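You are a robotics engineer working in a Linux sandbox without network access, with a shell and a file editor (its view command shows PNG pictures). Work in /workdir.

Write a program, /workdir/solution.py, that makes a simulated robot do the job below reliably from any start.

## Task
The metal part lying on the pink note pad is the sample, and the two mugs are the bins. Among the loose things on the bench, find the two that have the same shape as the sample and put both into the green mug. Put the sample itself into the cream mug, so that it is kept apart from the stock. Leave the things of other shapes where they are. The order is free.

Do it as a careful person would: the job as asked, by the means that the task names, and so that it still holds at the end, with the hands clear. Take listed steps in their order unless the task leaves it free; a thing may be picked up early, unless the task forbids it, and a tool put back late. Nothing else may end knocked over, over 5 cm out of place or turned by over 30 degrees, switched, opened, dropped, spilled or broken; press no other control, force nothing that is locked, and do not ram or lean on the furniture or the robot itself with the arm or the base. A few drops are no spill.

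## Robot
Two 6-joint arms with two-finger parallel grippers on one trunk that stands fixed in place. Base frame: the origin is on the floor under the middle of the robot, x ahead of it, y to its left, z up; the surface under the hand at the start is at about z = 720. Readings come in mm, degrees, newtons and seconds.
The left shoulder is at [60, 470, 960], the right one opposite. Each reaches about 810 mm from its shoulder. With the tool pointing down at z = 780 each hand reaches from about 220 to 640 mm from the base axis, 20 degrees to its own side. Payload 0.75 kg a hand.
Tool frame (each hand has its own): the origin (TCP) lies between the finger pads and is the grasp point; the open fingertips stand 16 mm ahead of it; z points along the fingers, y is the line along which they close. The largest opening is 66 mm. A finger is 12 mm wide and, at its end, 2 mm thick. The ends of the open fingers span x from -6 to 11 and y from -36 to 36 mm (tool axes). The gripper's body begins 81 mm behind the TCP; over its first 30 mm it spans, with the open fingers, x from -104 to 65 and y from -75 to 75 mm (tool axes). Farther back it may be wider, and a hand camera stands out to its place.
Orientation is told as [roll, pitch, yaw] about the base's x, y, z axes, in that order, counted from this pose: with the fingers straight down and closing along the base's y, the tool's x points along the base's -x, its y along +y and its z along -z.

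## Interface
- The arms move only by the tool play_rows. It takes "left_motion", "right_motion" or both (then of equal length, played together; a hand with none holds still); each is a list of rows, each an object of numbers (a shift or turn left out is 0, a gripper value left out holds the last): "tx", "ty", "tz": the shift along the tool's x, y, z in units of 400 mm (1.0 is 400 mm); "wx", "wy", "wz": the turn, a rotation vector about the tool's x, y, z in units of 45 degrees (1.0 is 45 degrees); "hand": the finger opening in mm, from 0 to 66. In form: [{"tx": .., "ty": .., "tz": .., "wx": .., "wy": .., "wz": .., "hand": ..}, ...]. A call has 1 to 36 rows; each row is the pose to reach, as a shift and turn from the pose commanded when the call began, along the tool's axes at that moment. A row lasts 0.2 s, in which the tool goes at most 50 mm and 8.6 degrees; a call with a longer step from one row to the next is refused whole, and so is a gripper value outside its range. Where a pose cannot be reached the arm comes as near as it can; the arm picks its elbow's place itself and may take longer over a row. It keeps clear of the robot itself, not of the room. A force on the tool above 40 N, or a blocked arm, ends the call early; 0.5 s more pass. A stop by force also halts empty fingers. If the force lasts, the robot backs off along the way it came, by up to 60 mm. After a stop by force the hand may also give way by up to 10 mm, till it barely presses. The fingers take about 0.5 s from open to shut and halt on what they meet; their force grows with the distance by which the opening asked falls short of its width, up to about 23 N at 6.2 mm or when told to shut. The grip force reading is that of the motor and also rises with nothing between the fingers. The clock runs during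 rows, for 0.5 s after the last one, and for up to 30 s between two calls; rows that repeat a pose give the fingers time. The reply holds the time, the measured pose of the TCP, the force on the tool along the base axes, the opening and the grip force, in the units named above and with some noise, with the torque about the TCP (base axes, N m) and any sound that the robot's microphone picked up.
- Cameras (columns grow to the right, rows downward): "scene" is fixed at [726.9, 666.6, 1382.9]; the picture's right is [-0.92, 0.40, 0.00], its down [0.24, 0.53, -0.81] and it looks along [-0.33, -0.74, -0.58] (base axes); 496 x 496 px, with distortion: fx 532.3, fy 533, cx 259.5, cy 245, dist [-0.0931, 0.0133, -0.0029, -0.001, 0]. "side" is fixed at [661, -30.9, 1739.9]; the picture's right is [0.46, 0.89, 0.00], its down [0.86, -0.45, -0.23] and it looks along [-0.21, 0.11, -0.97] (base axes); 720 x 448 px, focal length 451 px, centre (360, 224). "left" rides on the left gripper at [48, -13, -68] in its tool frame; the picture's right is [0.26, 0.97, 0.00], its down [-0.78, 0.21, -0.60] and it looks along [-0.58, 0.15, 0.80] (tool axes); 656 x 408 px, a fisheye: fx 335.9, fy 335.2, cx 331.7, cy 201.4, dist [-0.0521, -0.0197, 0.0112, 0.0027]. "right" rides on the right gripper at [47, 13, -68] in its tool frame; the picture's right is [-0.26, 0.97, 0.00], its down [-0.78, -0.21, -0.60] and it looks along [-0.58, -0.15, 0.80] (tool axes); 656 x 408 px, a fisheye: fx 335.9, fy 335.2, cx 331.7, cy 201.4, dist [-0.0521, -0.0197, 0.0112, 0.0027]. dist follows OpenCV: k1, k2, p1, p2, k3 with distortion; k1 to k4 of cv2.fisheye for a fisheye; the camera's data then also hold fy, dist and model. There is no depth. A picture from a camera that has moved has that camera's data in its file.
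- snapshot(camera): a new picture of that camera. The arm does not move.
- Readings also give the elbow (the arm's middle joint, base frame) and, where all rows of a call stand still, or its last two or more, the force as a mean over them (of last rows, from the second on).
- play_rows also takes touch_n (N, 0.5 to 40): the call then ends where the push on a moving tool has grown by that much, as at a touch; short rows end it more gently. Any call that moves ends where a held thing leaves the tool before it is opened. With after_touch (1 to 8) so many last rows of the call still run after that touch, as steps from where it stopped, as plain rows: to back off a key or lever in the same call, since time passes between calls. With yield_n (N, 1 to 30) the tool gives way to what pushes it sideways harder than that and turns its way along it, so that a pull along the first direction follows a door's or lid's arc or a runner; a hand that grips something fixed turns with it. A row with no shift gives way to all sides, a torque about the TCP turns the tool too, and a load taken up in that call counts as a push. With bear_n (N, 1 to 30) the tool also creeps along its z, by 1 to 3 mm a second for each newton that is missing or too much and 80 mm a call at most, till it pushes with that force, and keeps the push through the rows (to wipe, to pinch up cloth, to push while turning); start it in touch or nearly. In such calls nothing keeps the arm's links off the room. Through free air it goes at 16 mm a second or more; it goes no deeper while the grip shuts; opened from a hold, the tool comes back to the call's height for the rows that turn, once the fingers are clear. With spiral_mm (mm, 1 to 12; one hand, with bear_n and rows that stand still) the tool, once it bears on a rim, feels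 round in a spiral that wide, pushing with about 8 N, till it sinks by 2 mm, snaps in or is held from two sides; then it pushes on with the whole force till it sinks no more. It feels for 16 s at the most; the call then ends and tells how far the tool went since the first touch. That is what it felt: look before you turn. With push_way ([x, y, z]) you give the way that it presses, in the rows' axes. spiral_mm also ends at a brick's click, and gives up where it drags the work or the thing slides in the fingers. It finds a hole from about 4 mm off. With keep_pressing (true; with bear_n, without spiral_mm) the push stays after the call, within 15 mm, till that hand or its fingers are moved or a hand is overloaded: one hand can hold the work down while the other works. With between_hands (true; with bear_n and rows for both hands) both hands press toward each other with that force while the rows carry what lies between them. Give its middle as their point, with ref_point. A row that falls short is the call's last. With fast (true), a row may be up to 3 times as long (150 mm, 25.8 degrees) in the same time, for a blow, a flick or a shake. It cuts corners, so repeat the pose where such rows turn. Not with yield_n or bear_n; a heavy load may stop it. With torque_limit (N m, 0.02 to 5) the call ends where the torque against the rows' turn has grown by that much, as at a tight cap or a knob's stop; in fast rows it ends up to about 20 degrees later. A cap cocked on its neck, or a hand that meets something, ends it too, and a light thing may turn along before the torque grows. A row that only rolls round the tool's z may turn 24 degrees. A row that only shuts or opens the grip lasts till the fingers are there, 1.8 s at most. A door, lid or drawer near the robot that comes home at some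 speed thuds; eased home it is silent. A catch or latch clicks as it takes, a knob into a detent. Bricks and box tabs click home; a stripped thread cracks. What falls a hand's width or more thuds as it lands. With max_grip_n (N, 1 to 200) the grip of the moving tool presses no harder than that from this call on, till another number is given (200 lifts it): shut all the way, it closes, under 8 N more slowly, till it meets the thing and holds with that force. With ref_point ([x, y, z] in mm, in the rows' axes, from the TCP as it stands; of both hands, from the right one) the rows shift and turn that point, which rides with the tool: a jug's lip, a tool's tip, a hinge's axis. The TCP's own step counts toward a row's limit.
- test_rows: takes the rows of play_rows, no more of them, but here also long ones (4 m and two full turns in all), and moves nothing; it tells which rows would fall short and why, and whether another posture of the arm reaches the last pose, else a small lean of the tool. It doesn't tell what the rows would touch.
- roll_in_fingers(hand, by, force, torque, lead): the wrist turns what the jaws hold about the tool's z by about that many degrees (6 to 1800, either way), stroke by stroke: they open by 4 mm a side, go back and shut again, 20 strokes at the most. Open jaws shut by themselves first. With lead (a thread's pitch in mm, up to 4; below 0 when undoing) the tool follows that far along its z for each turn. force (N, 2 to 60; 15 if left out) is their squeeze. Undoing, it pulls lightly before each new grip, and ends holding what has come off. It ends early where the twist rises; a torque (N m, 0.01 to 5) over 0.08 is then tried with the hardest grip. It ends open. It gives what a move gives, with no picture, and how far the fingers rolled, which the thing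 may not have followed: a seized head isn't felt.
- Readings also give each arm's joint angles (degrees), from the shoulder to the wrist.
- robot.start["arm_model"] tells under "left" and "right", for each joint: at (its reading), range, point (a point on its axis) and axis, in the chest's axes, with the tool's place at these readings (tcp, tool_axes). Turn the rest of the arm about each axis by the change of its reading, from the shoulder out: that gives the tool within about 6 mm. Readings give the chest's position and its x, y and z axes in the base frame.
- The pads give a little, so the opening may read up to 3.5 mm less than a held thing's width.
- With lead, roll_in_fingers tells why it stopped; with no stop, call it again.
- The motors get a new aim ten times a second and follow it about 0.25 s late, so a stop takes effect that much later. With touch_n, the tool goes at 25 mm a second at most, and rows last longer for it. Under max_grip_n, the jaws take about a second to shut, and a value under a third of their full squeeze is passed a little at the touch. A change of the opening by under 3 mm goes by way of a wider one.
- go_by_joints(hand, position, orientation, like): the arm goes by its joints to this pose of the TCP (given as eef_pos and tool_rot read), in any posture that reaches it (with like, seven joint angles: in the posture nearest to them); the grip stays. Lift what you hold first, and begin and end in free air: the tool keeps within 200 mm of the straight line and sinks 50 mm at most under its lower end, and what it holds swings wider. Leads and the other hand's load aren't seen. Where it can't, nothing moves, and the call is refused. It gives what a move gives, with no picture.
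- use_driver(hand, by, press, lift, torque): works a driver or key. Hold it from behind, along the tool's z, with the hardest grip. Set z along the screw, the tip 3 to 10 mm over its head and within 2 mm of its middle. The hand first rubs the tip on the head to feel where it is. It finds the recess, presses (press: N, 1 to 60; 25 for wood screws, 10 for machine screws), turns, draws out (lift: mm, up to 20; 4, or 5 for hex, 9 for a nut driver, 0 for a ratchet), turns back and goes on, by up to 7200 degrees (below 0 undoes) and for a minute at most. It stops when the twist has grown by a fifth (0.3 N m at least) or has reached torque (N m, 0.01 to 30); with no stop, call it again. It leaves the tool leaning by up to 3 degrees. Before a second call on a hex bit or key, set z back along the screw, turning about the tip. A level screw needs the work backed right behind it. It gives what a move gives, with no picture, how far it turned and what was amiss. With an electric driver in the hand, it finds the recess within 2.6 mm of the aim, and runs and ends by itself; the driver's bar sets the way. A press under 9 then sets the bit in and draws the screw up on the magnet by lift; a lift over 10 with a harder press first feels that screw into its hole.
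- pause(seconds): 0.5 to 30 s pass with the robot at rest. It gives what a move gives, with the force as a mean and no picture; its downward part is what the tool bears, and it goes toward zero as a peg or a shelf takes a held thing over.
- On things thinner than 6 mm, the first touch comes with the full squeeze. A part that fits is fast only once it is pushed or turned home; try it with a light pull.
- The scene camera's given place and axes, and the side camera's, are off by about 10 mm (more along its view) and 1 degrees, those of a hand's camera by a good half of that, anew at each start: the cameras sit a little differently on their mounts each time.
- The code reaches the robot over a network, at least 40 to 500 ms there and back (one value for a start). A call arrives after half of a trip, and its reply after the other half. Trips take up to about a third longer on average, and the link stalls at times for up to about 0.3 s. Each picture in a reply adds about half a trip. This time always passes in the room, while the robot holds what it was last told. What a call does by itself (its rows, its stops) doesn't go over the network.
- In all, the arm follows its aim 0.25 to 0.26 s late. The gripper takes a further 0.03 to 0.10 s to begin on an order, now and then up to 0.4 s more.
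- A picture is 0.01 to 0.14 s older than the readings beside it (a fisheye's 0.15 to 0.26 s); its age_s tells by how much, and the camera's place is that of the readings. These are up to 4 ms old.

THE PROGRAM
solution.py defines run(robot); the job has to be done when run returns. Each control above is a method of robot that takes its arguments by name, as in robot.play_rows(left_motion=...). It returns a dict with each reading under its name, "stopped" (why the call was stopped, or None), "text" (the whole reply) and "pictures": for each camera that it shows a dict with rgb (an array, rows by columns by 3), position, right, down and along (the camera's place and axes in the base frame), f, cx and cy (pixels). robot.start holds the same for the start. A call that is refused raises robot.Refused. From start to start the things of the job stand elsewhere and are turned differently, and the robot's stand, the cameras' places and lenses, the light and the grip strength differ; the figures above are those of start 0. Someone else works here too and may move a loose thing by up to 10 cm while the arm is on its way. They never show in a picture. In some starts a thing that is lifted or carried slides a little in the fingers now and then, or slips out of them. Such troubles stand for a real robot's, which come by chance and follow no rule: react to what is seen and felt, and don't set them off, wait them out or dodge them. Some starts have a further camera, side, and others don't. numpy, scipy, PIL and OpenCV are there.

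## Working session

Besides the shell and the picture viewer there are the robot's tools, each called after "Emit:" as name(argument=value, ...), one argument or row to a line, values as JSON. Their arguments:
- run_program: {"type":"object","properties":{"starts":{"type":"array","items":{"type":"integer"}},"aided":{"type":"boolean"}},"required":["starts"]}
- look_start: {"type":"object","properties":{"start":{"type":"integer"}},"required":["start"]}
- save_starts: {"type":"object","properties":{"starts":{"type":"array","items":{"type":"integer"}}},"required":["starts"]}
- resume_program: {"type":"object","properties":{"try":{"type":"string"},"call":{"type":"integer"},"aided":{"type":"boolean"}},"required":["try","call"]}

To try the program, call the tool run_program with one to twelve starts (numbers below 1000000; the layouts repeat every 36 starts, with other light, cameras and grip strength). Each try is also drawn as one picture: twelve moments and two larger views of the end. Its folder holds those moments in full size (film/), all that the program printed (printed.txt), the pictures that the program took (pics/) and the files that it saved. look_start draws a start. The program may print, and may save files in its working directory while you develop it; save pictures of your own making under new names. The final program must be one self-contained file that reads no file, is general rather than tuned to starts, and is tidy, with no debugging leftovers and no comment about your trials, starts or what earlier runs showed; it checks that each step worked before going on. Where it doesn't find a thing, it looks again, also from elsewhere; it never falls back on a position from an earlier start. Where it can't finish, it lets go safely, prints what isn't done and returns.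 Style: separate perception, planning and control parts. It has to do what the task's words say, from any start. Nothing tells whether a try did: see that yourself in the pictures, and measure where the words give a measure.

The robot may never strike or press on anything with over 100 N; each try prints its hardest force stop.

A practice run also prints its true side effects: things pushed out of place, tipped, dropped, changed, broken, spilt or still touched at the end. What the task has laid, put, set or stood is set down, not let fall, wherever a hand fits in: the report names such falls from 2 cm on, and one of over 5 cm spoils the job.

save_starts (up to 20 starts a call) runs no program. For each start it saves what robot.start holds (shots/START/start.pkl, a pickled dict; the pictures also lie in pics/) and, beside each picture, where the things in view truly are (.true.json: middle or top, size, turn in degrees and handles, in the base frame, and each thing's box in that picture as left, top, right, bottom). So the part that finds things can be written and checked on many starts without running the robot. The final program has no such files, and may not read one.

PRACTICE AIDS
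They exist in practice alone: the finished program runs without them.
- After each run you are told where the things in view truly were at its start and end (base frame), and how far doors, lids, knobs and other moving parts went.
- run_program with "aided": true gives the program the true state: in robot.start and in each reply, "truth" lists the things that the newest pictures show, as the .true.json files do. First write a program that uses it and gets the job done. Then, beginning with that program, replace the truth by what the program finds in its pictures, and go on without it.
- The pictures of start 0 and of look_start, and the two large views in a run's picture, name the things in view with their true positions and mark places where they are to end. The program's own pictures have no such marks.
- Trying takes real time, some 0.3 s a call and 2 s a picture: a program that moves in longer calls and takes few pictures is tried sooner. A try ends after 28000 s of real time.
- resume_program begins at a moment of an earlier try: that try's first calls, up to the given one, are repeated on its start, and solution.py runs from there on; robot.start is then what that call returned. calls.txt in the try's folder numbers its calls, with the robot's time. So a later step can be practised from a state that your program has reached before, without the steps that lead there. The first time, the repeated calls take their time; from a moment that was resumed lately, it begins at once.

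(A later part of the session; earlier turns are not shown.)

View /workdir/dev/m1.png

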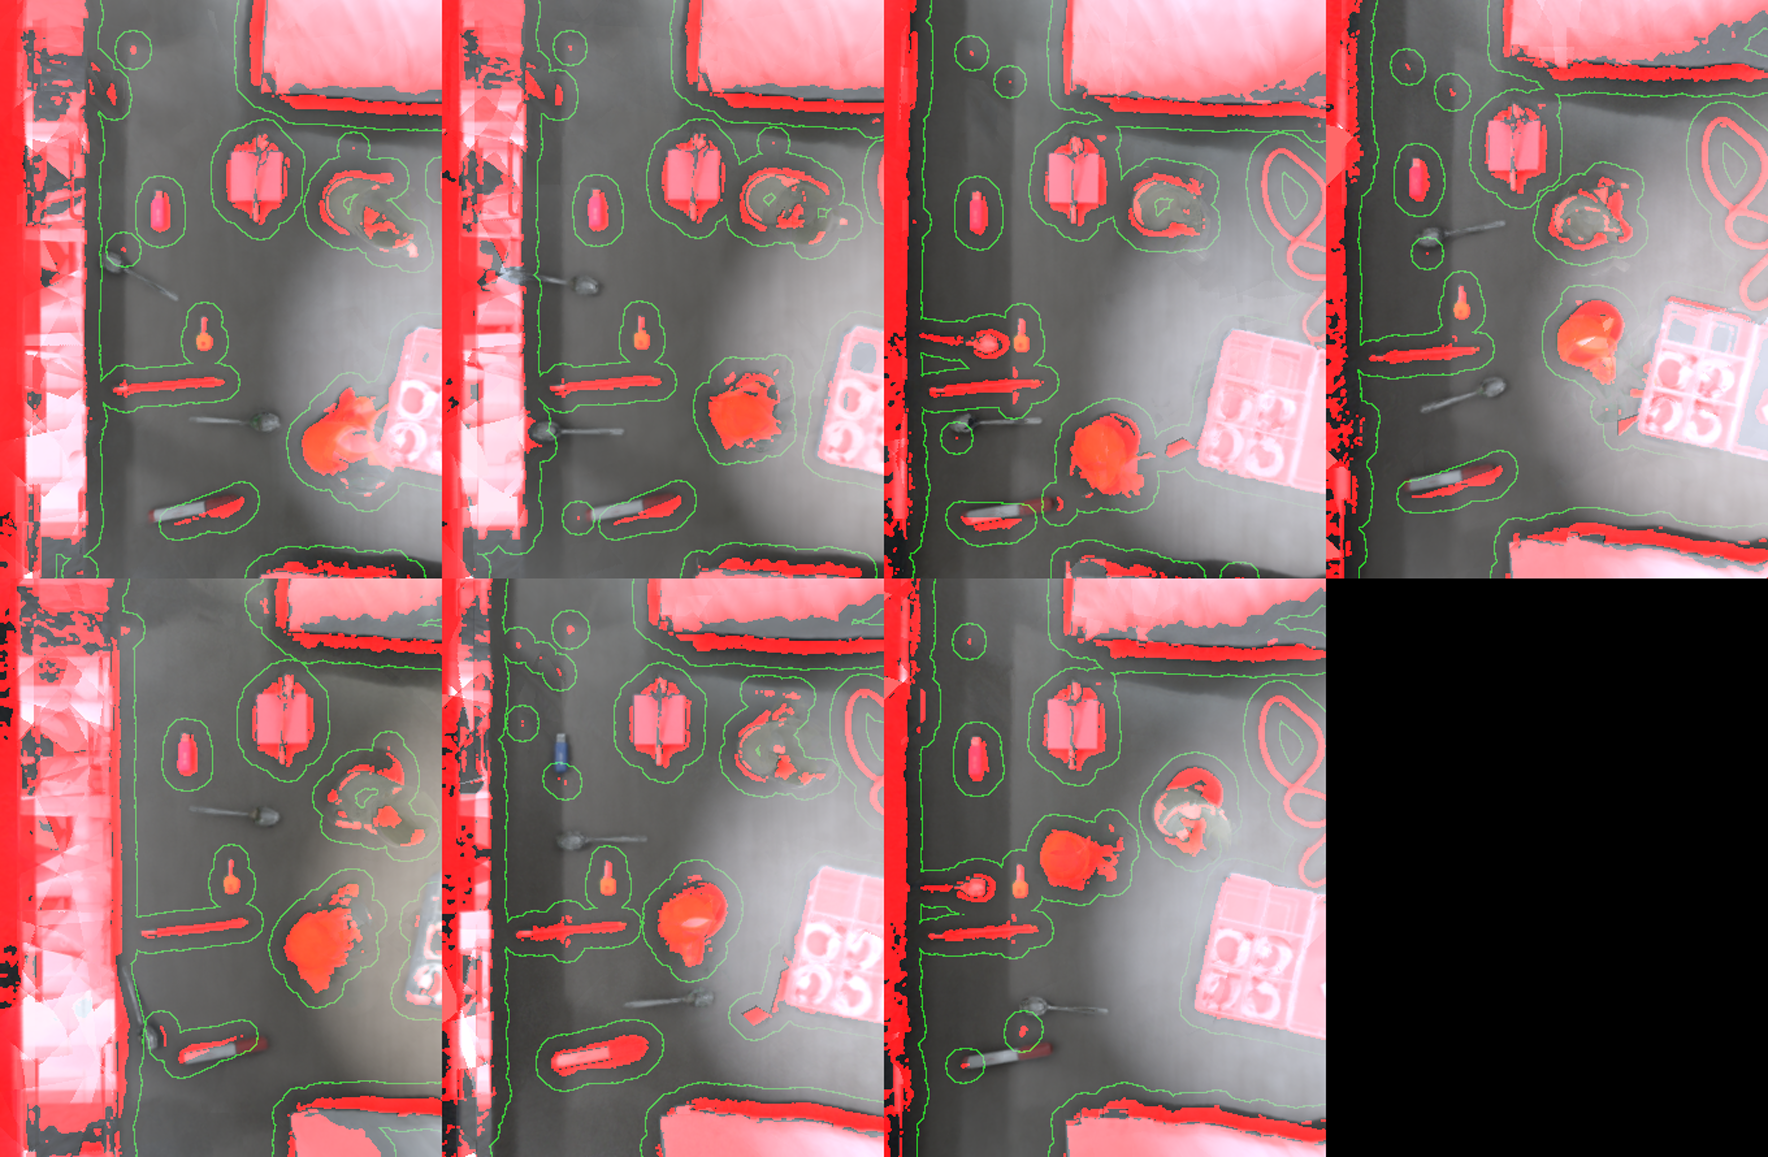

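```bash
cd /workdir && ls -la . src dev && wc -l src/* && cat src/a_geometry.py
```

```text
.:
total 36
drwxr-xr-x  8 agent agent 4096 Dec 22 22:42 .
drwxr-xr-x 22 root  root  4096 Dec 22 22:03 ..
drwxr-xr-x  3 agent agent 4096 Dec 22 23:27 dev
drwxr-xr-x  2 agent agent 4096 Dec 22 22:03 pics
drwxr-xr-x 14 agent agent 4096 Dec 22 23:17 runs
drwxr-xr-x 42 agent agent 4096 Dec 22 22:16 shots
-rw-r--r--  1 agent agent 2199 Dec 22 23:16 solution.py
drwxr-xr-x  2 agent agent 4096 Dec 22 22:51 src
drwxr-xr-x  3 agent agent 4096 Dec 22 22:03 start0

dev:
total 28412
drwxr-xr-x 3 agent agent     4096 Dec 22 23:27 .
drwxr-xr-x 8 agent agent     4096 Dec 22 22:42 ..
drwxr-xr-x 2 agent agent     4096 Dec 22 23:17 __pycache__
-rw-r--r-- 1 agent agent     6247 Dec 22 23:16 aided1.py
-rw-r--r-- 1 agent agent     2780 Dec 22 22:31 ba1.py
-rw-r--r-- 1 agent agent     3029 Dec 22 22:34 ba2.py
-rw-r--r-- 1 agent agent     2505 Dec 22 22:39 ba3.py
-rw-r--r-- 1 agent agent      858 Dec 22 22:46 cal0.pkl
-rw-r--r-- 1 agent agent      858 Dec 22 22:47 cal15.pkl
-rw-r--r-- 1 agent agent      858 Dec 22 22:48 cal16.pkl
-rw-r--r-- 1 agent agent     2448 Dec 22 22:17 cam.py
-rw-r--r-- 1 agent agent     2386 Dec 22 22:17 cam2.py
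-rw-r--r-- 1 agent agent    28449 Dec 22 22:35 err0.pkl
-rw-r--r-- 1 agent agent    30849 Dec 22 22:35 err15.pkl
-rw-r--r-- 1 agent agent    25761 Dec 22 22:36 err16.pkl
-rw-r--r-- 1 agent agent     2699 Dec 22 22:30 fing.py
-rw-r--r-- 1 agent agent     2891 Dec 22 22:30 fing2.py
-rw-r--r-- 1 agent agent 17669151 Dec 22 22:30 fingcams.pkl
-rw-r--r-- 1 agent agent     1121 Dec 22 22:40 fric.py
-rw-r--r-- 1 agent agent     2428 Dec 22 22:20 kin.py
-rw-r--r-- 1 agent agent      236 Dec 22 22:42 load.py
-rw-r--r-- 1 agent agent  2108241 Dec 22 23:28 m1.png
-rw-r--r-- 1 agent agent  1521839 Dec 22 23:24 m2.png
-rw-r--r-- 1 agent agent      763 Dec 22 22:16 mont.py
-rw-r--r-- 1 agent agent  1733113 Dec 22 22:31 pairs0.pkl
-rw-r--r-- 1 agent agent  3470466 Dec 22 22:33 pairs15.pkl
-rw-r--r-- 1 agent agent  2350203 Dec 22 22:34 pairs16.pkl
-rw-r--r-- 1 agent agent      575 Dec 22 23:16 show.py
-rw-r--r-- 1 agent agent      873 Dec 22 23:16 spy.py
-rw-r--r-- 1 agent agent     1579 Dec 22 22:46 t_cal.py
-rw-r--r-- 1 agent agent      992 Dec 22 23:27 t_det.py
-rw-r--r-- 1 agent agent      836 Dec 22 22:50 t_fric.py
-rw-r--r-- 1 agent agent      886 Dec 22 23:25 t_fuse.py
-rw-r--r-- 1 agent agent     2512 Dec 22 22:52 t_opt.py
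-rw-r--r-- 1 agent agent      362 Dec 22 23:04 t_plan.py
-rw-r--r-- 1 agent agent      875 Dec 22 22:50 t_plat.py
-rw-r--r-- 1 agent agent      602 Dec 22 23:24 t_prof.py
-rw-r--r-- 1 agent agent      735 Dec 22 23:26 t_ref.py
-rw-r--r-- 1 agent agent      622 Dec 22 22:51 t_surv.py
-rw-r--r-- 1 agent agent     1556 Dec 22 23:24 tr.py
-rw-r--r-- 1 agent agent      706 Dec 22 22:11 truth.py
-rw-r--r-- 1 agent agent      678 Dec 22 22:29 vis.py

src:
total 68
drwxr-xr-x 2 agent agent  4096 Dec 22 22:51 .
drwxr-xr-x 8 agent agent  4096 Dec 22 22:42 ..
-rw-r--r-- 1 agent agent  8804 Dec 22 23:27 a_geometry.py
-rw-r--r-- 1 agent agent 14448 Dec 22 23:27 b_calib.py
-rw-r--r-- 1 agent agent 12214 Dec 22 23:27 c_things.py
-rw-r--r-- 1 agent agent 10899 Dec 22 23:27 d_plan.py
-rw-r--r-- 1 agent agent  4856 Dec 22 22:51 e_control.py
  208 src/a_geometry.py
  278 src/b_calib.py
  247 src/c_things.py
  218 src/d_plan.py
  104 src/e_control.py
 1055 total
"""Put the two spoons that match the sample into the green mug and the sample into the cream mug.

Parts: geometry, arm model, perception, planning, control, and the job that ties them together.
Lengths are in mm and angles in degrees. A pose is a 4 x 4 matrix in the base frame.
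"""
import itertools
from dataclasses import dataclass, field

import cv2
import numpy as np
from scipy import ndimage, sparse
from scipy.optimize import least_squares, minimize
from scipy.sparse.csgraph import connected_components
from scipy.sparse.linalg import spsolve
from scipy.spatial.transform import Rotation

SIDES = ("left", "right")
BENCH_Z = 720.0
FULL_OPENING = 66.0
# Two corners of the slab that the arms stand on.
PLATFORM = (np.array([-400.0, -700.0, 770.0]), np.array([175.0, 700.0, 834.0]))


# ======================================================================================
# Geometry
# ======================================================================================

def shift(x=0.0, y=0.0, z=0.0):
    """A pure shift; arrays give a stack of poses."""
    offset = np.stack(np.broadcast_arrays(x, y, z), -1)
    pose = np.tile(np.eye(4), offset.shape[:-1] + (1, 1))
    pose[..., :3, 3] = offset
    return pose


def turn(axis, angle):
    """A pure turn about "x", "y" or "z"; an array gives a stack of poses."""
    i, j = {"x": (1, 2), "y": (2, 0), "z": (0, 1)}[axis]
    angle = np.radians(angle)
    pose = np.tile(np.eye(4), np.shape(angle) + (1, 1))
    pose[..., i, i] = pose[..., j, j] = np.cos(angle)
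    pose[..., j, i] = np.sin(angle)
    pose[..., i, j] = -np.sin(angle)
    return pose


def make_pose(position, axes):
    pose = shift(*np.moveaxis(np.asarray(position, float), -1, 0))
    pose[..., :3, :3] = axes
    return pose


def nudge(values):
    """The pose given by a shift and a rotation vector, six numbers in all."""
    return make_pose(values[:3], Rotation.from_rotvec(values[3:], degrees=True).as_matrix())


def turn_vector(pose):
    return Rotation.from_matrix(pose[..., :3, :3]).as_rotvec(degrees=True)


def place(pose):
    return pose[..., :3, 3]


def transform(pose, points):
    """Points (n, 3) carried by a pose, or by each of a stack of poses."""
    return points @ np.swapaxes(pose[..., :3, :3], -1, -2) + pose[..., None, :3, 3]


def length(vectors):
    return np.sqrt(np.einsum("...i,...i->...", vectors, vectors))


def unit(vectors):
    return vectors / (length(vectors)[..., None] + 1e-12)


def combinations(*values):
    """Every combination of the given values, as one flat array for each."""
    return [grid.ravel() for grid in np.meshgrid(*values, indexing="ij")]


inverse = np.linalg.inv
FINGERS_DOWN = turn("y", 180)


def pose_from_reading(position, angles):
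    return make_pose(position, Rotation.from_euler("xyz", angles, degrees=True).as_matrix()) @ FINGERS_DOWN


def reading_angles(pose):
    return Rotation.from_matrix((pose @ FINGERS_DOWN)[:3, :3]).as_euler("xyz", degrees=True)


# ======================================================================================
# Arm model
# ======================================================================================

class ArmModel:
    """Kinematics of one arm, with the errors that calibration finds in its readings.

    Joints: waist, shoulder, elbow, forearm roll, wrist pitch and wrist roll.
    """

    USED = [0, 1, 3, 4, 5, 6]
    # The errors and how large each may be: joint zeros, sag, place of the base, seat of the camera.
    ZERO, SAG, BASE, SEAT = slice(0, 6), slice(6, 10), slice(10, 13), slice(13, 19)
    SPREAD = np.array([1.2, 0.6, 0.6, 3, 3, 3] + [0.25] * 4 + [1.5] * 3 + [0.5, 0.5, 0.7, 0.25, 0.25, 0.25])

    def __init__(self, start, side):
        model = start["arm_model"][side]
        chest = np.array(start["chest position"])
        points = np.array(model["point"]) + chest
        self.side = side
        self.outward = 1 if side == "left" else -1
        self.shoulder = points[1]
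        upper = points[3] - points[1]
        self.upper, self.fore = length(upper), length(points[5] - points[3])
        self.hand = length(np.array(model["tcp"]) + chest - points[5])
        self.signs = np.array([-self.outward, 1, 1, -self.outward, 1, -self.outward])
        ahead = turn("z", self.signs[0] * model["at"][0])[:3, 0]
        self.crook = np.degrees(np.arctan2(upper @ ahead, upper[2])) - model["at"][1]
        self.limits = np.sort(np.array(model["range"])[self.USED] * self.signs[:, None]).T
        self.errors = np.zeros(len(self.SPREAD))
        self.mount = inverse(self.read_pose(start)) @ camera_pose(start["pictures"][side])

    def read_joints(self, reply):
        return np.array(reply[self.side + "_joint angles"])[self.USED] * self.signs

    def read_pose(self, reply):
        return pose_from_reading(reply[self.side + "_eef_pos"], reply[self.side + "_tool_rot"])

    def robot_joints(self, joints):
        return np.insert(joints * self.signs, 2, 0.0).tolist()

    def frames(self, joints):
        """Poses of the elbow, the wrist and the tool."""
        q = np.moveaxis(joints, -1, 0)
        elbow = (shift(*self.shoulder) @ turn("z", q[0]) @ turn("y", q[1] + self.crook)
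                 @ shift(z=self.upper))
        wrist = elbow @ turn("y", q[2] - self.crook) @ shift(z=self.fore) @ turn("z", q[3])
        return elbow, wrist, wrist @ turn("y", q[4]) @ turn("z", q[5]) @ shift(z=self.hand)

    def forward(self, joints):
        return self.frames(joints)[2]

    def solve(self, pose, bend=1):
        """Joints that read as this pose, the wrist bent to the given sign; NaN out of reach."""
        wrist = place(pose) - self.hand * pose[..., :3, 2] - self.shoulder
        cosine = (length(wrist) ** 2 - self.upper ** 2 - self.fore ** 2) / (2 * self.upper * self.fore)
        elbow = np.arccos(np.where(abs(cosine) < 1, cosine, np.nan))
        lean = np.degrees(np.arctan2(length(wrist[..., :2]), wrist[..., 2])
                          - np.arctan2(self.fore * np.sin(elbow), self.upper + self.fore * np.cos(elbow)))
        elbow = np.degrees(elbow)
        waist = np.degrees(np.arctan2(wrist[..., 1], wrist[..., 0]))
        rest = turn("y", -lean - elbow) @ turn("z", -waist) @ pose
        hand = np.degrees([np.arctan2(bend * rest[..., 1, 2], bend * rest[..., 0, 2]),
                           bend * np.arccos(np.clip(rest[..., 2, 2], -1, 1)),
                           np.arctan2(bend * rest[..., 2, 1], -bend * rest[..., 2, 0])])
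        return np.stack([waist, lean - self.crook, elbow + self.crook, *hand], -1)

    def levers(self, joints):
        """Lever of the arm's weight about the shoulder, elbow, forearm roll and wrist pitch."""
        elbow, wrist, tool = self.frames(joints)
        weight = place(wrist) + 90 * tool[..., :3, 2]

        def lever(point, pivot, axis):
            return np.cross(point - pivot, axis)[..., 2]

        across = elbow[..., :3, 1]
        return np.stack([lever(weight, self.shoulder, across) + 0.8 * lever(place(elbow), self.shoulder, across),
                         lever(weight, place(elbow), across),
                         lever(weight, place(wrist), wrist[..., :3, 2]),
                         lever(weight, place(wrist), wrist[..., :3, 1])], -1)

    def joint_errors(self, joints, errors):
        sag = np.zeros(np.shape(joints))
        sag[..., 1:5] = errors[self.SAG] * self.levers(joints) / [500, 300, 90, 90]
        return errors[self.ZERO] + sag

    def true_pose(self, joints, errors=None):
        """Where the tool really is when the joints read like this."""
        errors = self.errors if errors is None else errors
        return shift(*errors[self.BASE]) @ self.forward(joints + self.joint_errors(joints, errors))

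    def true_camera(self, joints, errors=None):
        errors = self.errors if errors is None else errors
        return self.true_pose(joints, errors) @ nudge(errors[self.SEAT]) @ self.mount

    def joints_for(self, pose, bend=1):
        """The joint readings at which the tool really has this pose."""
        joints = self.solve(shift(*-self.errors[self.BASE]) @ pose, bend)
        return joints - self.joint_errors(joints, self.errors)

    def exact_joints(self, reply):
        """The joint readings, their rounding taken out by the finer reading of the tool's place."""
        rounded = self.read_joints(reply)
        solved = self.solve(self.read_pose(reply), 1 if rounded[4] >= 0 else -1)
        return solved if np.all(abs(solved - rounded) < 1) else rounded

    def slack(self, joints):
        """Distance of the joints from their nearest limit; negative out of reach."""
        room = np.minimum(joints - self.limits[0], self.limits[1] - joints)
        room[..., 2] = joints[..., 2] - self.crook - 10
        return np.nan_to_num(room.min(-1), nan=-1.0)
```

```bash
cd /workdir && cat src/b_calib.py
```

```text
# ======================================================================================
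# Perception: pictures and calibration
# ======================================================================================

# One finger in the tool frame, y counted from its inner face: outline edges and convex pieces.
FINGER_EDGES = np.array([[[19.64, 21.87, -37.6], [7.63, 1.47, 17.41]],
                         [[7.95, 0.2, 17.4], [-2.06, -0.47, 15.68]],
                         [[-1.84, -0.29, 15.68], [-26.05, 6.37, -53.36]]])
FINGER_PIECES = [
    np.array([[-1.8, -0.3, 15.7], [-26, 6.4, -53], [7.6, 1.5, 17.5], [19.6, 22, -38], [7.7, 0.3, 17.5],
              [19.4, 5, -39], [-19, 27, -53]]),
    np.array([[x, y, z] for y in (6.0, 33.0) for x, z in
              [(19, -39), (26, -44), (28, -50), (25, -57), (16, -64), (11, -90), (-23, -90), (-23, -53)]])]


def camera_pose(picture):
    axes = np.array([picture["right"], picture["down"], picture["along"]], float).T
    return make_pose(picture["position"], Rotation.from_matrix(axes).as_matrix())


def sample(image, pixels):
    """Values of an image at pixel positions of any shape; zero outside it."""
    flat = pixels.reshape(-1, 2).astype(np.float32)
    rows = np.pad(flat, ((0, -len(flat) % 1024), (0, 0))).reshape(-1, 1024, 2)
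    values = cv2.remap(image, rows, None, cv2.INTER_LINEAR)
    return values.reshape((-1,) + image.shape[2:])[:len(flat)].reshape(pixels.shape[:-1] + image.shape[2:])


def blur(image, sigma):
    return cv2.GaussianBlur(image, (0, 0), sigma)


def gradient(image):
    """Slopes along columns and rows, in a new last axis."""
    return np.stack([cv2.Scharr(image, -1, 1, 0), cv2.Scharr(image, -1, 0, 1)], -1) / 32


def edge_field(colour, mask):
    """Edge directions as doubled-angle vectors: of length near 1 on clear edges, near 0 in the grain."""
    across, down = np.moveaxis(gradient(blur(colour, 0.8)), -1, 0)
    xx, yy, xy = (np.einsum("ijk,ijk->ij", a, b) for a, b in ((across, across), (down, down), (across, down)))
    grain = np.percentile((xx + yy)[mask > 0][::7], 35)
    return np.stack([xx - yy, 2 * xy], -1) * (mask / (xx + yy + 12 * grain + 1e-3))[..., None].astype(np.float32)


class Lens:
    """The fisheye lens of a hand camera."""

    def __init__(self, picture):
        self.focal = np.array([picture["f"], picture["fy"]])
        self.centre = np.array([picture["cx"], picture["cy"]])
        self.series = list(picture["dist"])[::-1] + [1.0]
        self.shape = picture["rgb"].shape[:2]

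    def project(self, points):
        radius = length(points[..., :2]) + 1e-9
        angle = np.minimum(np.arctan2(radius, points[..., 2]), 1.5)
        scale = angle * np.polyval(self.series, angle ** 2) / radius
        return points[..., :2] * scale[..., None] * self.focal + self.centre

    def field(self):
        """The part of the picture inside the lens's dark border."""
        rows, columns = np.indices(self.shape)
        inside = np.hypot(columns - self.centre[0], rows - self.centre[1]) < 0.51 * self.shape[1]
        return cv2.erode(inside.astype(np.uint8), np.ones((5, 5)), borderValue=0)

    def hide(self, mask, corners):
        """Clear from a mask what a convex body, given in the camera's frame, covers."""
        steps = np.linspace(0, 1, 7)[:, None, None, None]
        points = (corners[:, None] * steps + corners[None] * (1 - steps)).reshape(-1, 3)
        points = points[points[:, 2] > 1]
        if len(points):
            cv2.fillConvexPoly(mask, cv2.convexHull(self.project(points).astype(np.int32)), 0)


class View:
    """One picture of a hand camera, with the posture that it was taken in."""

    def __init__(self, picture, model, joints, opening):
        self.rgb = np.asarray(picture["rgb"])
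        self.lens = Lens(picture)
        self.model, self.joints, self.opening = model, joints, opening
        self.locate()

    @property
    def colour(self):
        """The picture in logarithms, where light and colour cast only add."""
        return np.log(self.rgb.astype(np.float32) + 12)

    def locate(self):
        """Work out, with the present calibration, the camera's pose and what the fingers leave free."""
        self.pose = self.model.true_camera(self.joints)
        free = self.lens.field()
        for piece, sign in itertools.product(FINGER_PIECES, (-1, 1)):
            corners = (piece + [0, self.opening / 2, 0]) * [1, sign, 1]
            self.lens.hide(free, transform(inverse(self.model.mount), corners))
        self.free = cv2.erode(free, np.ones((9, 9))).astype(np.float32)
        self.edges = []

    def project(self, points):
        return self.lens.project((points - place(self.pose)) @ self.pose[:3, :3])

    def sees(self, points, pixels):
        """Whether points are in the picture and hidden neither by the fingers nor by the platform."""
        rise = place(self.pose) - points
        overhang = PLATFORM[1] - points
        behind = (overhang[..., 0] > 0) & (overhang[..., 0] * rise[..., 2] > overhang[..., 2] * rise[..., 0])
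        return (sample(self.free, pixels) > 0.99) & ~behind

    def edge_support(self, points, tangents, tolerance):
        """How clearly edges run along the tangents, within so many mm of the points; and which are seen."""
        if not self.edges:
            self.edges = [edge_field(self.colour, self.free)]
            for _ in range(4):
                self.edges.append(cv2.pyrDown(self.edges[-1]))
        distance = length(points.reshape(-1, 3).mean(0) - place(self.pose))
        level = int(np.clip(np.round(np.log2(tolerance * self.lens.focal[0] / distance / 0.7)), 0, 4))
        pixels = self.project(points)
        x, y = np.moveaxis(unit(self.project(points + tangents) - pixels), -1, 0)
        edges, seen = sample(self.edges[level], pixels / 2 ** level), self.sees(points, pixels)
        return (edges[..., 0] * (y * y - x * x) - edges[..., 1] * 2 * x * y) * seen, seen


class Sheet:
    """A level grid on which views are laid out: columns run along x and rows along y."""

    def __init__(self, low, high, step, height):
        self.low, self.step, self.height = np.array(low, float), step, height
        x, y = np.meshgrid(np.arange(low[0], high[0], step), np.arange(low[1], high[1], step))
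        self.points = np.stack([x, y, np.full(x.shape, height)], -1)

    def cells(self, points):
        return (points[..., :2] - self.low) / self.step

    def position(self, cells):
        flat = self.low + np.asarray(cells) * self.step
        return np.concatenate([flat, np.full(flat.shape[:-1] + (1,), self.height)], -1)

    def lay(self, view, flattest=30):
        """The pixel of each cell in a view, and whether the view sees that cell steeply enough."""
        pixels = view.project(self.points)
        steep = unit(place(view.pose) - self.points)[..., 2] > np.sin(np.radians(flattest))
        return pixels, steep & view.sees(self.points, pixels)


WORK_AREA = ((110, -470), (900, 470))


def fit_mount(views):
    """The camera's pose on the hand, from the outline of the open fingers in its pictures."""
    lens, given = views[0].lens, views[0].model.mount
    mean = np.mean([view.rgb.astype(np.float32).mean(-1) for view in views], 0)
    field = lens.field().astype(np.float32)
    points, tangents = [], []
    for (first, last), count in zip(FINGER_EDGES + [0, views[0].opening / 2, 0], (20, 8, 20)):
        for sign in (-1, 1):
            points.append(np.linspace(first, last, count + 2)[1:-1] * [1, sign, 1])
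            tangents.append(np.tile(sign * unit(last - first) * [1, sign, 1], (count, 1)))
    points, tangents = np.vstack(points), np.vstack(tangents)

    def outline(mount):
        pixels = lens.project(transform(inverse(mount), points))
        along = unit(lens.project(transform(inverse(mount), points + tangents)) - pixels)
        return pixels, along[..., ::-1] * [-1, 1]

    lateral = np.arange(-12.0, 12.1)
    mounts = given @ shift(*combinations(lateral, lateral, np.arange(-19.5, 20, 1.5)))
    pixels, outward = outline(mounts)
    slopes = gradient(blur(np.log(mean + 12), 2.5)) * field[..., None]
    rise = (sample(slopes, pixels) * outward).sum(-1)
    mount = mounts[np.tanh(rise / 0.03).mean(-1).argmax()]

    slopes = gradient(blur(mean, 0.8))
    offset = np.r_[place(inverse(given) @ mount), 0, 0, 0]
    for span in (7, 4, 2.5):
        pixels, outward = outline(given @ nudge(offset))
        probes = pixels[:, None] + np.arange(-span, span + 0.01, 0.25)[:, None] * outward[:, None]
        rise = np.maximum((sample(slopes, probes) * outward[:, None]).sum(-1), 1e-3) ** 4
        edge = (probes * rise[..., None]).sum(1) / rise.sum(1)[:, None]
        seen = sample(field, probes).min(1) > 0.99

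        def misfit(values):
            gaps = ((outline(given @ nudge(values))[0] - edge) * outward).sum(-1)[seen]
            return np.r_[gaps, 2 * values / [5, 5, 8, 0.5, 0.5, 0.5]]

        result = least_squares(misfit, offset, loss="soft_l1")
        offset = result.x
    return given @ nudge(offset), np.median(abs(result.fun))


def landmarks(view):
    """Distinct spots of the bench in a view: rough places, camera rays and descriptors."""
    sheet = Sheet(*WORK_AREA, 1.0, BENCH_Z + 5)
    pixels, seen = sheet.lay(view)
    weight = seen.astype(np.float32)
    grey = sample(view.colour.mean(-1), pixels)
    grey -= cv2.blur(grey * weight, (75, 75)) / (cv2.blur(weight, (75, 75)) + 1e-3)
    image = np.clip(grey * weight * 110 + 128, 0, 255).astype(np.uint8)
    sift = cv2.SIFT_create(contrastThreshold=0.015, edgeThreshold=8)
    spots = sift.detect(image, cv2.erode(seen.astype(np.uint8), np.ones((15, 15))))
    spots = {tuple(np.round(spot.pt)): spot for spot in spots if spot.size < 25}.values()
    spots = sorted(spots, key=lambda spot: -spot.response)[:500]
    if len(spots) < 8:
        return None
    for spot in spots:
        spot.angle = 0
    spots, descriptors = sift.compute(image, spots)
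    places = sheet.position([spot.pt for spot in spots])
    return places, unit(transform(inverse(view.pose), places)), descriptors


def match_landmarks(first, second):
    """Index pairs of the spots that two views have in common."""
    near = (length(first[0][:, None] - second[0][None]) < 110).astype(np.uint8)
    pairs = np.array([(found[0].queryIdx, found[0].trainIdx)
                      for found in cv2.BFMatcher().knnMatch(first[2], second[2], 2, near)
                      if len(found) == 2 and found[0].distance < 0.75 * found[1].distance], int).reshape(-1, 2)
    if len(pairs) < 8:
        return pairs[:0]
    _, agree = cv2.findHomography(first[0][pairs[:, 0], :2], second[0][pairs[:, 1], :2], cv2.RANSAC, 5)
    return pairs[agree.ravel() > 0] if agree is not None and agree.sum() >= 7 else pairs[:0]


def link_views(views):
    """Sightings of spots that several views share: view index, spot index, rough place and ray."""
    found = [(index, marks) for index, marks in enumerate(map(landmarks, views)) if marks]
    starts = np.cumsum([0] + [len(marks[0]) for _, marks in found])
    links = np.vstack([np.zeros((0, 2), int)] + [match_landmarks(found[i][1], found[j][1]) + starts[[i, j]]
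                                                 for i, j in itertools.combinations(range(len(found)), 2)])
    if not len(links):
        return None
    graph = sparse.coo_matrix((np.ones(len(links)), links.T), shape=(starts[-1],) * 2)
    spot = connected_components(graph, directed=False)[1]
    seen_in = np.repeat([index for index, _ in found], np.diff(starts))
    keep = np.bincount(spot)[spot] >= 2
    places, rays = (np.vstack([marks[k] for _, marks in found])[keep] for k in (0, 1))
    return seen_in[keep], np.unique(spot[keep], return_inverse=True)[1], places, rays


def calibrate(models, views, sightings):
    """Bundle adjustment of both arms' errors; gives the number of sightings that fit, for each view."""
    seen_in, spot, places, rays = sightings
    spots = np.array([np.median(places[spot == index], 0) for index in range(spot.max() + 1)])
    size, count = len(ArmModel.SPREAD), len(spot)
    owner = np.array([models.index(view.model) for view in views])
    joints = np.array([view.joints for view in views])
    columns = np.hstack([owner[seen_in, None] * size + np.arange(size), 2 * size + spot[:, None] * 3 + np.arange(3)])
    indices = (np.repeat(np.arange(3 * count), size + 3), np.repeat(columns, 3, 0).ravel())
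    focal = views[0].lens.focal[0]
    for step in range(16):
        cameras, effects = np.zeros((len(views), 4, 4)), np.zeros((len(views), size, 6))
        for index, model in enumerate(models):
            own = owner == index
            cameras[own] = model.true_camera(joints[own])
            for k, change in enumerate(np.eye(size) * 0.01):
                moved = model.true_camera(joints[own], model.errors + change)
                effects[own, k] = np.hstack([place(moved) - place(cameras[own]),
                                             np.radians(turn_vector(moved @ inverse(cameras[own])))]) / 0.01
        lines = spots[spot] - place(cameras)[seen_in]
        expected, observed = unit(lines), np.einsum("nij,nj->ni", cameras[seen_in, :3, :3], rays)
        misses = (expected - observed) * focal
        weight = 1 / np.hypot(1, length(misses) / max(1.0, 30 * 0.6 ** step))
        by_spot = (np.eye(3) - expected[:, :, None] * expected[:, None]) / length(lines)[:, None, None]
        by_error = -effects[seen_in, :, :3] @ by_spot - np.cross(effects[seen_in, :, 3:], observed[:, None])
        entries = np.concatenate([np.swapaxes(by_error, 1, 2), by_spot], 2) * (focal * weight)[:, None, None]
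        jacobian = sparse.csr_matrix((entries.ravel(), indices))
        heights = spots[:, 2] - np.median(spots[:, 2])
        strays = np.r_[models[0].errors, models[1].errors, np.outer(heights, [0, 0, 1]).ravel()]
        stiffness = np.r_[np.tile(ArmModel.SPREAD, 2), np.tile([1e3, 1e3, 100], len(spots))] ** -2.0
        change = spsolve((jacobian.T @ jacobian + sparse.diags(stiffness)).tocsc(),
                         -jacobian.T @ (misses * weight[:, None]).ravel() - stiffness * strays)
        for index, model in enumerate(models):
            model.errors += change[index * size:(index + 1) * size]
        spots += change[2 * size:].reshape(-1, 3)
    fitting = length(misses) < 1.5
    return np.bincount(seen_in[fitting], minlength=len(views)), spots[np.bincount(spot, fitting) >= 3]
```

```bash
cd /workdir && cat src/c_things.py
```

```text
# ======================================================================================
# Perception: mugs, note pad and spoons
# ======================================================================================

MUG_RADIUS, MUG_HEIGHT, MUG_FLOOR = 39.0, 95.0, 7.0
SPOON_LENGTH = 140.0
SEARCH_AREA = ((110, -440), (790, 450))


class Outline:
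    """Curves, in a thing's own frame, along which it shows edges; they are judged in named parts."""

    def __init__(self, **parts):
        curves = [(name, curve) for name, (_, members) in parts.items() for curve in members]
        self.points = np.vstack([curve for _, curve in curves])
        self.tangents = np.vstack([unit(np.gradient(curve, axis=0)) for _, curve in curves])
        names = np.concatenate([[name] * len(curve) for name, curve in curves])
        self.members = np.array([names == name for name in parts], float).T
        self.weights = np.array([weight for weight, _ in parts.values()])

    def support(self, views, poses, tolerance):
        """The mean edge support of each part, for each pose."""
        points = transform(poses, self.points)
        tangents = self.tangents @ np.swapaxes(poses[..., :3, :3], -1, -2)
        total, count = np.sum([view.edge_support(points, tangents, tolerance) for view in views], 0) @ self.members
        return total / np.maximum(count, 0.6 * self.members.sum(0))

    def score(self, views, poses, tolerance):
        parts = self.support(views, poses, tolerance)
        return np.where(self.weights < 0, np.maximum(parts, 0), parts) @ self.weights

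    def fit(self, views, pose_of, spread, tolerances, trials=200):
        """Search round zero, ever more finely, for the values whose pose the pictures support best."""
        random = np.random.default_rng(0)
        spread = np.array(spread, float)
        kept, scatter = np.zeros((1, len(spread))), np.diag(spread ** 2)
        for tolerance in tolerances:
            values = kept[random.integers(len(kept), size=trials)] + random.multivariate_normal(0 * spread, scatter, trials)
            values = np.vstack([kept, values])
            scores = self.score(views, pose_of(*values.T), tolerance) - 0.002 * ((values / spread) ** 2).sum(1)
            kept = values[np.argsort(-scores)[:trials // 14]]
            scatter = 0.5 * np.cov(kept.T) + 0.1 * scatter
        return pose_of(*kept[:3].mean(0))


def handle_height(along):
    """Height of the middle of a lying spoon's handle, so far from its end."""
    return np.interp(along, [0, 12, 22, 32, 52, 72, 84, 93], [1.8, 1.4, 2.0, 3.4, 7.0, 10.7, 12.3, 11.5])


def handle_curves(first, last, count, beside=0.0):
    along = np.linspace(first, last, count)
    half_width = np.interp(along, [15, 30, 50, 70, 88], [4.3, 4.0, 3.4, 2.7, 2.3]) + beside
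    return [np.c_[along, sign * half_width, handle_height(along)] for sign in (-1, 1)]


def bowl_curve(beside=0.0):
    angle = np.radians(np.linspace(-160, 160, 22))
    along = 116.5 + (23.5 + beside) * np.cos(angle)
    return np.c_[along, (14.4 + beside) * np.sin(angle) * (1 - 0.08 * np.cos(angle)),
                 np.interp(along, [93, 115, 140], [11, 8.3, 7.3])]


def circle(radius, count=36):
    angle = np.linspace(0, 2 * np.pi, count, endpoint=False)
    return radius * np.c_[np.cos(angle), np.sin(angle), 0 * angle]


# A spoon's frame: x runs from the end of the handle to the tip of the bowl, z up from what it lies on.
SPOON = Outline(handle=(0.5, handle_curves(4, 88, 15)),
                bowl=(0.45, [bowl_curve()]),
                end=(0.05, [np.array([[0.8, -2.2, 1.8], [0, 0, 1.8], [0.8, 2.2, 1.8]])]),
                beyond=(-0.15, handle_curves(-22, -7, 3)),
                beside=(-0.35, handle_curves(4, 80, 6, 8.0) + [bowl_curve(8.0)[1:-1:2]]))
RIM = Outline(outer=(0.6, [circle(MUG_RADIUS)]), inner=(0.4, [circle(MUG_RADIUS - 4)]))
SPOON_MIDDLE = shift(70.0, 0.0, 7.0)


def middle(spoon):
    return place(spoon @ SPOON_MIDDLE)


def fused_edges(views, low, high, height, flattest):
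    """The edges that the views agree on in a level plane, and the grid that they lie on."""
    sheet = Sheet(low, high, 1.0, height)
    total, count = np.zeros(sheet.points.shape[:2] + (2,), np.float32), 0.5
    for view in views:
        pixels, seen = sheet.lay(view, flattest)
        if seen.sum() > 100:
            total += edge_field(sample(view.colour, pixels), seen)
            count = count + seen[..., None]
    return cv2.pyrDown((total / count).astype(np.float32)), Sheet(low, high, 2.0, height)


def sweep(edges, sheet, outline, pose, weights):
    """Weighted edge support of an outline, posed about each cell of a sheet."""
    points = transform(pose, outline.points)[:, :2] / sheet.step
    x, y = unit((outline.tangents @ pose[:3, :3].T)[:, :2]).T
    reach = int(abs(points).max()) + 2
    columns, rows = np.round(points + reach).astype(int).T
    support = 0
    for channel, factor in enumerate((y * y - x * x, -2 * x * y)):
        kernel = np.zeros((2 * reach + 1,) * 2, np.float32)
        np.add.at(kernel, (rows, columns), factor * (outline.members @ (weights / outline.members.sum(0))))
        support = support + cv2.filter2D(edges[..., channel], -1, kernel, borderType=cv2.BORDER_CONSTANT)
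    return support


def peaks(scores, size, count):
    """Indices of the highest local maxima of an array."""
    found = np.argwhere((scores == ndimage.maximum_filter(scores, size, mode="wrap")) & (scores > 0.02))
    return found[np.argsort(-scores[tuple(found.T)])[:count]]


def views_of(views, point, flattest=35, most=8):
    """The nearest views that see a point."""
    seeing = [view for view in views if view.sees(point, view.project(point))
              and unit(place(view.pose) - point)[2] > np.sin(np.radians(flattest))]
    return sorted(seeing, key=lambda view: length(place(view.pose) - point))[:most]


def area_round(point, reach):
    return np.maximum(point[:2] - reach, SEARCH_AREA[0]), np.minimum(point[:2] + reach, SEARCH_AREA[1])


def refine_spoon(views, spoon, spread=(4, 2, 2, 2, 1.2, 8)):
    """Fit a lying spoon's pose; gives it with how well the weaker of its handle and bowl is seen."""
    def pose_of(along, across, up, yaw, pitch, roll):
        return (spoon @ SPOON_MIDDLE @ shift(along, across, up) @ turn("z", yaw) @ turn("y", pitch)
                @ turn("x", roll) @ inverse(SPOON_MIDDLE))

    pose = SPOON.fit(views, pose_of, spread, (2.5, 1.5, 1.0, 0.8, 0.8))
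    handle, bowl, _, beyond, beside = SPOON.support(views, pose, 0.8)
    return pose, np.sqrt(max(handle, 0) * max(bowl, 0)) - 0.15 * max(beyond, 0) - 0.5 * max(beside, 0)


def find_spoons(views, area=SEARCH_AREA, candidates=14):
    """Things with a spoon's outline that lie in an area: pose and likeness, the likest first."""
    edges, sheet = fused_edges(views, *area, BENCH_Z + 8, 38)
    poses = turn("z", np.arange(0, 360, 4)) @ inverse(SPOON_MIDDLE)
    scores = np.array([np.sqrt(np.maximum(sweep(edges, sheet, SPOON, pose, [1, 0, 0, -0.3, -0.5]), 0)
                               * np.maximum(sweep(edges, sheet, SPOON, pose, [0, 1, 0, 0, -0.3]), 0))
                       for pose in poses])
    fitted = []
    for heading, row, column in peaks(scores, (9, 15, 15), candidates):
        centre = sheet.position([column, row])
        near = views_of(views, centre)
        if near:
            fitted.append(refine_spoon(near, shift(*centre - [0, 0, 1]) @ poses[heading]))
    found = []
    for pose, likeness in sorted(fitted, key=lambda item: -item[1]):
        line = transform(pose, SPOON.points[:15])
        if all(np.median(length(line[:, None] - transform(other, SPOON.points)).min(1)) > 7 for other, _ in found):
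            found.append((pose, likeness))
    return found


@dataclass(eq=False)
class Mug:
    rim: np.ndarray
    handle: float
    green: float = 0.0
    roundness: float = 0.0
    spoons: list = field(default_factory=list)


def wall_colour(view, rim):
    """The colour of the side of a mug that faces a view, if enough of it is in the picture."""
    toward = place(view.pose) - rim
    bearing, drop = combinations(np.degrees(np.arctan2(toward[1], toward[0])) + np.arange(-45, 46, 15), range(12, 80, 10))
    points = rim + place(turn("z", bearing) @ shift(MUG_RADIUS - 1, 0, -drop))
    pixels = view.project(points)
    seen = view.sees(points, pixels)
    if seen.sum() < 10 or length(toward[:2]) < 80:
        return None
    return np.median(sample(view.colour, pixels)[seen], 0)


def handle_bearing(views, rim):
    """The direction in which a mug's handle stands out."""
    angle = np.radians(np.linspace(-40, 90, 12))
    curves = [np.c_[46 + 27 * np.cos(angle), np.full(12, y), -41 + 27 * np.sin(angle)] for y in (-5.5, 5.5)]
    bearings = np.arange(0, 360, 3)
    return bearings[Outline(ear=(1.0, curves)).score(views, shift(*rim) @ turn("z", bearings), 2.0).argmax()]


def find_mugs(views, area=SEARCH_AREA):
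    """Mugs in an area, found by their rims, the clearest first."""
    edges, sheet = fused_edges(views, *area, BENCH_Z + MUG_HEIGHT - 1, 14)
    mugs = []
    for row, column in peaks(sweep(edges, sheet, RIM, np.eye(4), RIM.weights), 25, 5):
        centre = sheet.position([column, row])
        near = views_of(views, centre, 14)
        if not near:
            continue
        pose = RIM.fit(near, lambda *offset: shift(*centre) @ shift(*offset),
                       (2, 2, 2 if len(near) > 1 else 0.3), (1.5, 0.8, 0.8), 100)
        colours = [colour for colour in (wall_colour(view, place(pose)) for view in near) if colour is not None]
        if colours:
            mugs.append(Mug(place(pose) + [0, 0, 1], handle_bearing(near, place(pose)),
                            np.median(np.array(colours) @ [-1, 1, 0]), RIM.score(near, pose, 0.8)))
    return sorted(mugs, key=lambda mug: -mug.roundness)


class BenchMap:
    """The bench from above, fused from all views: where the pink pad is and where nothing lies."""

    def __init__(self, views):
        self.sheet = Sheet(*SEARCH_AREA, 2.0, BENCH_Z + 6)
        layers = []
        for view in views:
            pixels, seen = self.sheet.lay(view, 38)
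            layers.append(np.ma.array(sample(blur(view.colour, 1.0), pixels), mask=np.dstack([~seen] * 3)))
        layers = np.ma.array(layers)
        for _ in range(4):
            coarse = layers[:, ::5, ::5]
            casts = np.ma.median((coarse - np.ma.median(coarse, 0)).reshape(len(views), -1, 3), 1)
            layers -= casts.filled(0)[:, None, None]
        fused = np.ma.median(layers, 0)
        self.seen = ~np.ma.getmaskarray(fused)[..., 0]
        self.colour = (fused - np.median(fused.data[self.seen], 0)).filled(0).astype(np.float32)

    def find_pad(self):
        """The middle of the pink note pad, or None."""
        red, green, blue = np.moveaxis(self.colour, -1, 0)
        pink = ((red - green > 0.12) & (blue - green > 0.06)).astype(np.uint8)
        pink = cv2.morphologyEx(pink, cv2.MORPH_OPEN, np.ones((5, 5)))
        pink = cv2.morphologyEx(pink, cv2.MORPH_CLOSE, np.ones((15, 15)))
        _, _, stats, centres = cv2.connectedComponentsWithStats(pink)
        areas = np.r_[0, stats[1:, cv2.CC_STAT_AREA]] * self.sheet.step ** 2
        return self.sheet.position(centres[areas.argmax()]) if areas.max() > 2000 else None

    def free_space(self, spoons):
        """A function that gives the distance from all that is not bare bench, these spoons left out."""
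        levels = np.clip(self.colour * 70 + 128, 0, 255).astype(np.uint8)
        odd = abs(levels.astype(float) - cv2.medianBlur(levels, 25)).max(-1) / 70 > 0.13
        red, green, blue = np.moveaxis(blur(self.colour, 1.0), -1, 0)
        odd |= (abs(red - green - 0.03) > 0.12) | (abs(blue - red + 0.07) > 0.19) | ~self.seen
        odd = odd.astype(np.uint8)
        for spoon in spoons:
            cells = self.sheet.cells(transform(spoon, SPOON.points))
            cv2.fillConvexPoly(odd, cv2.convexHull(np.round(cells).astype(np.int32)), 0)
        odd = cv2.morphologyEx(odd, cv2.MORPH_OPEN, np.ones((2, 2)))
        distance = cv2.distanceTransform(1 - odd, cv2.DIST_L2, 5) * self.sheet.step
        return lambda points: sample(distance, self.sheet.cells(points))
```

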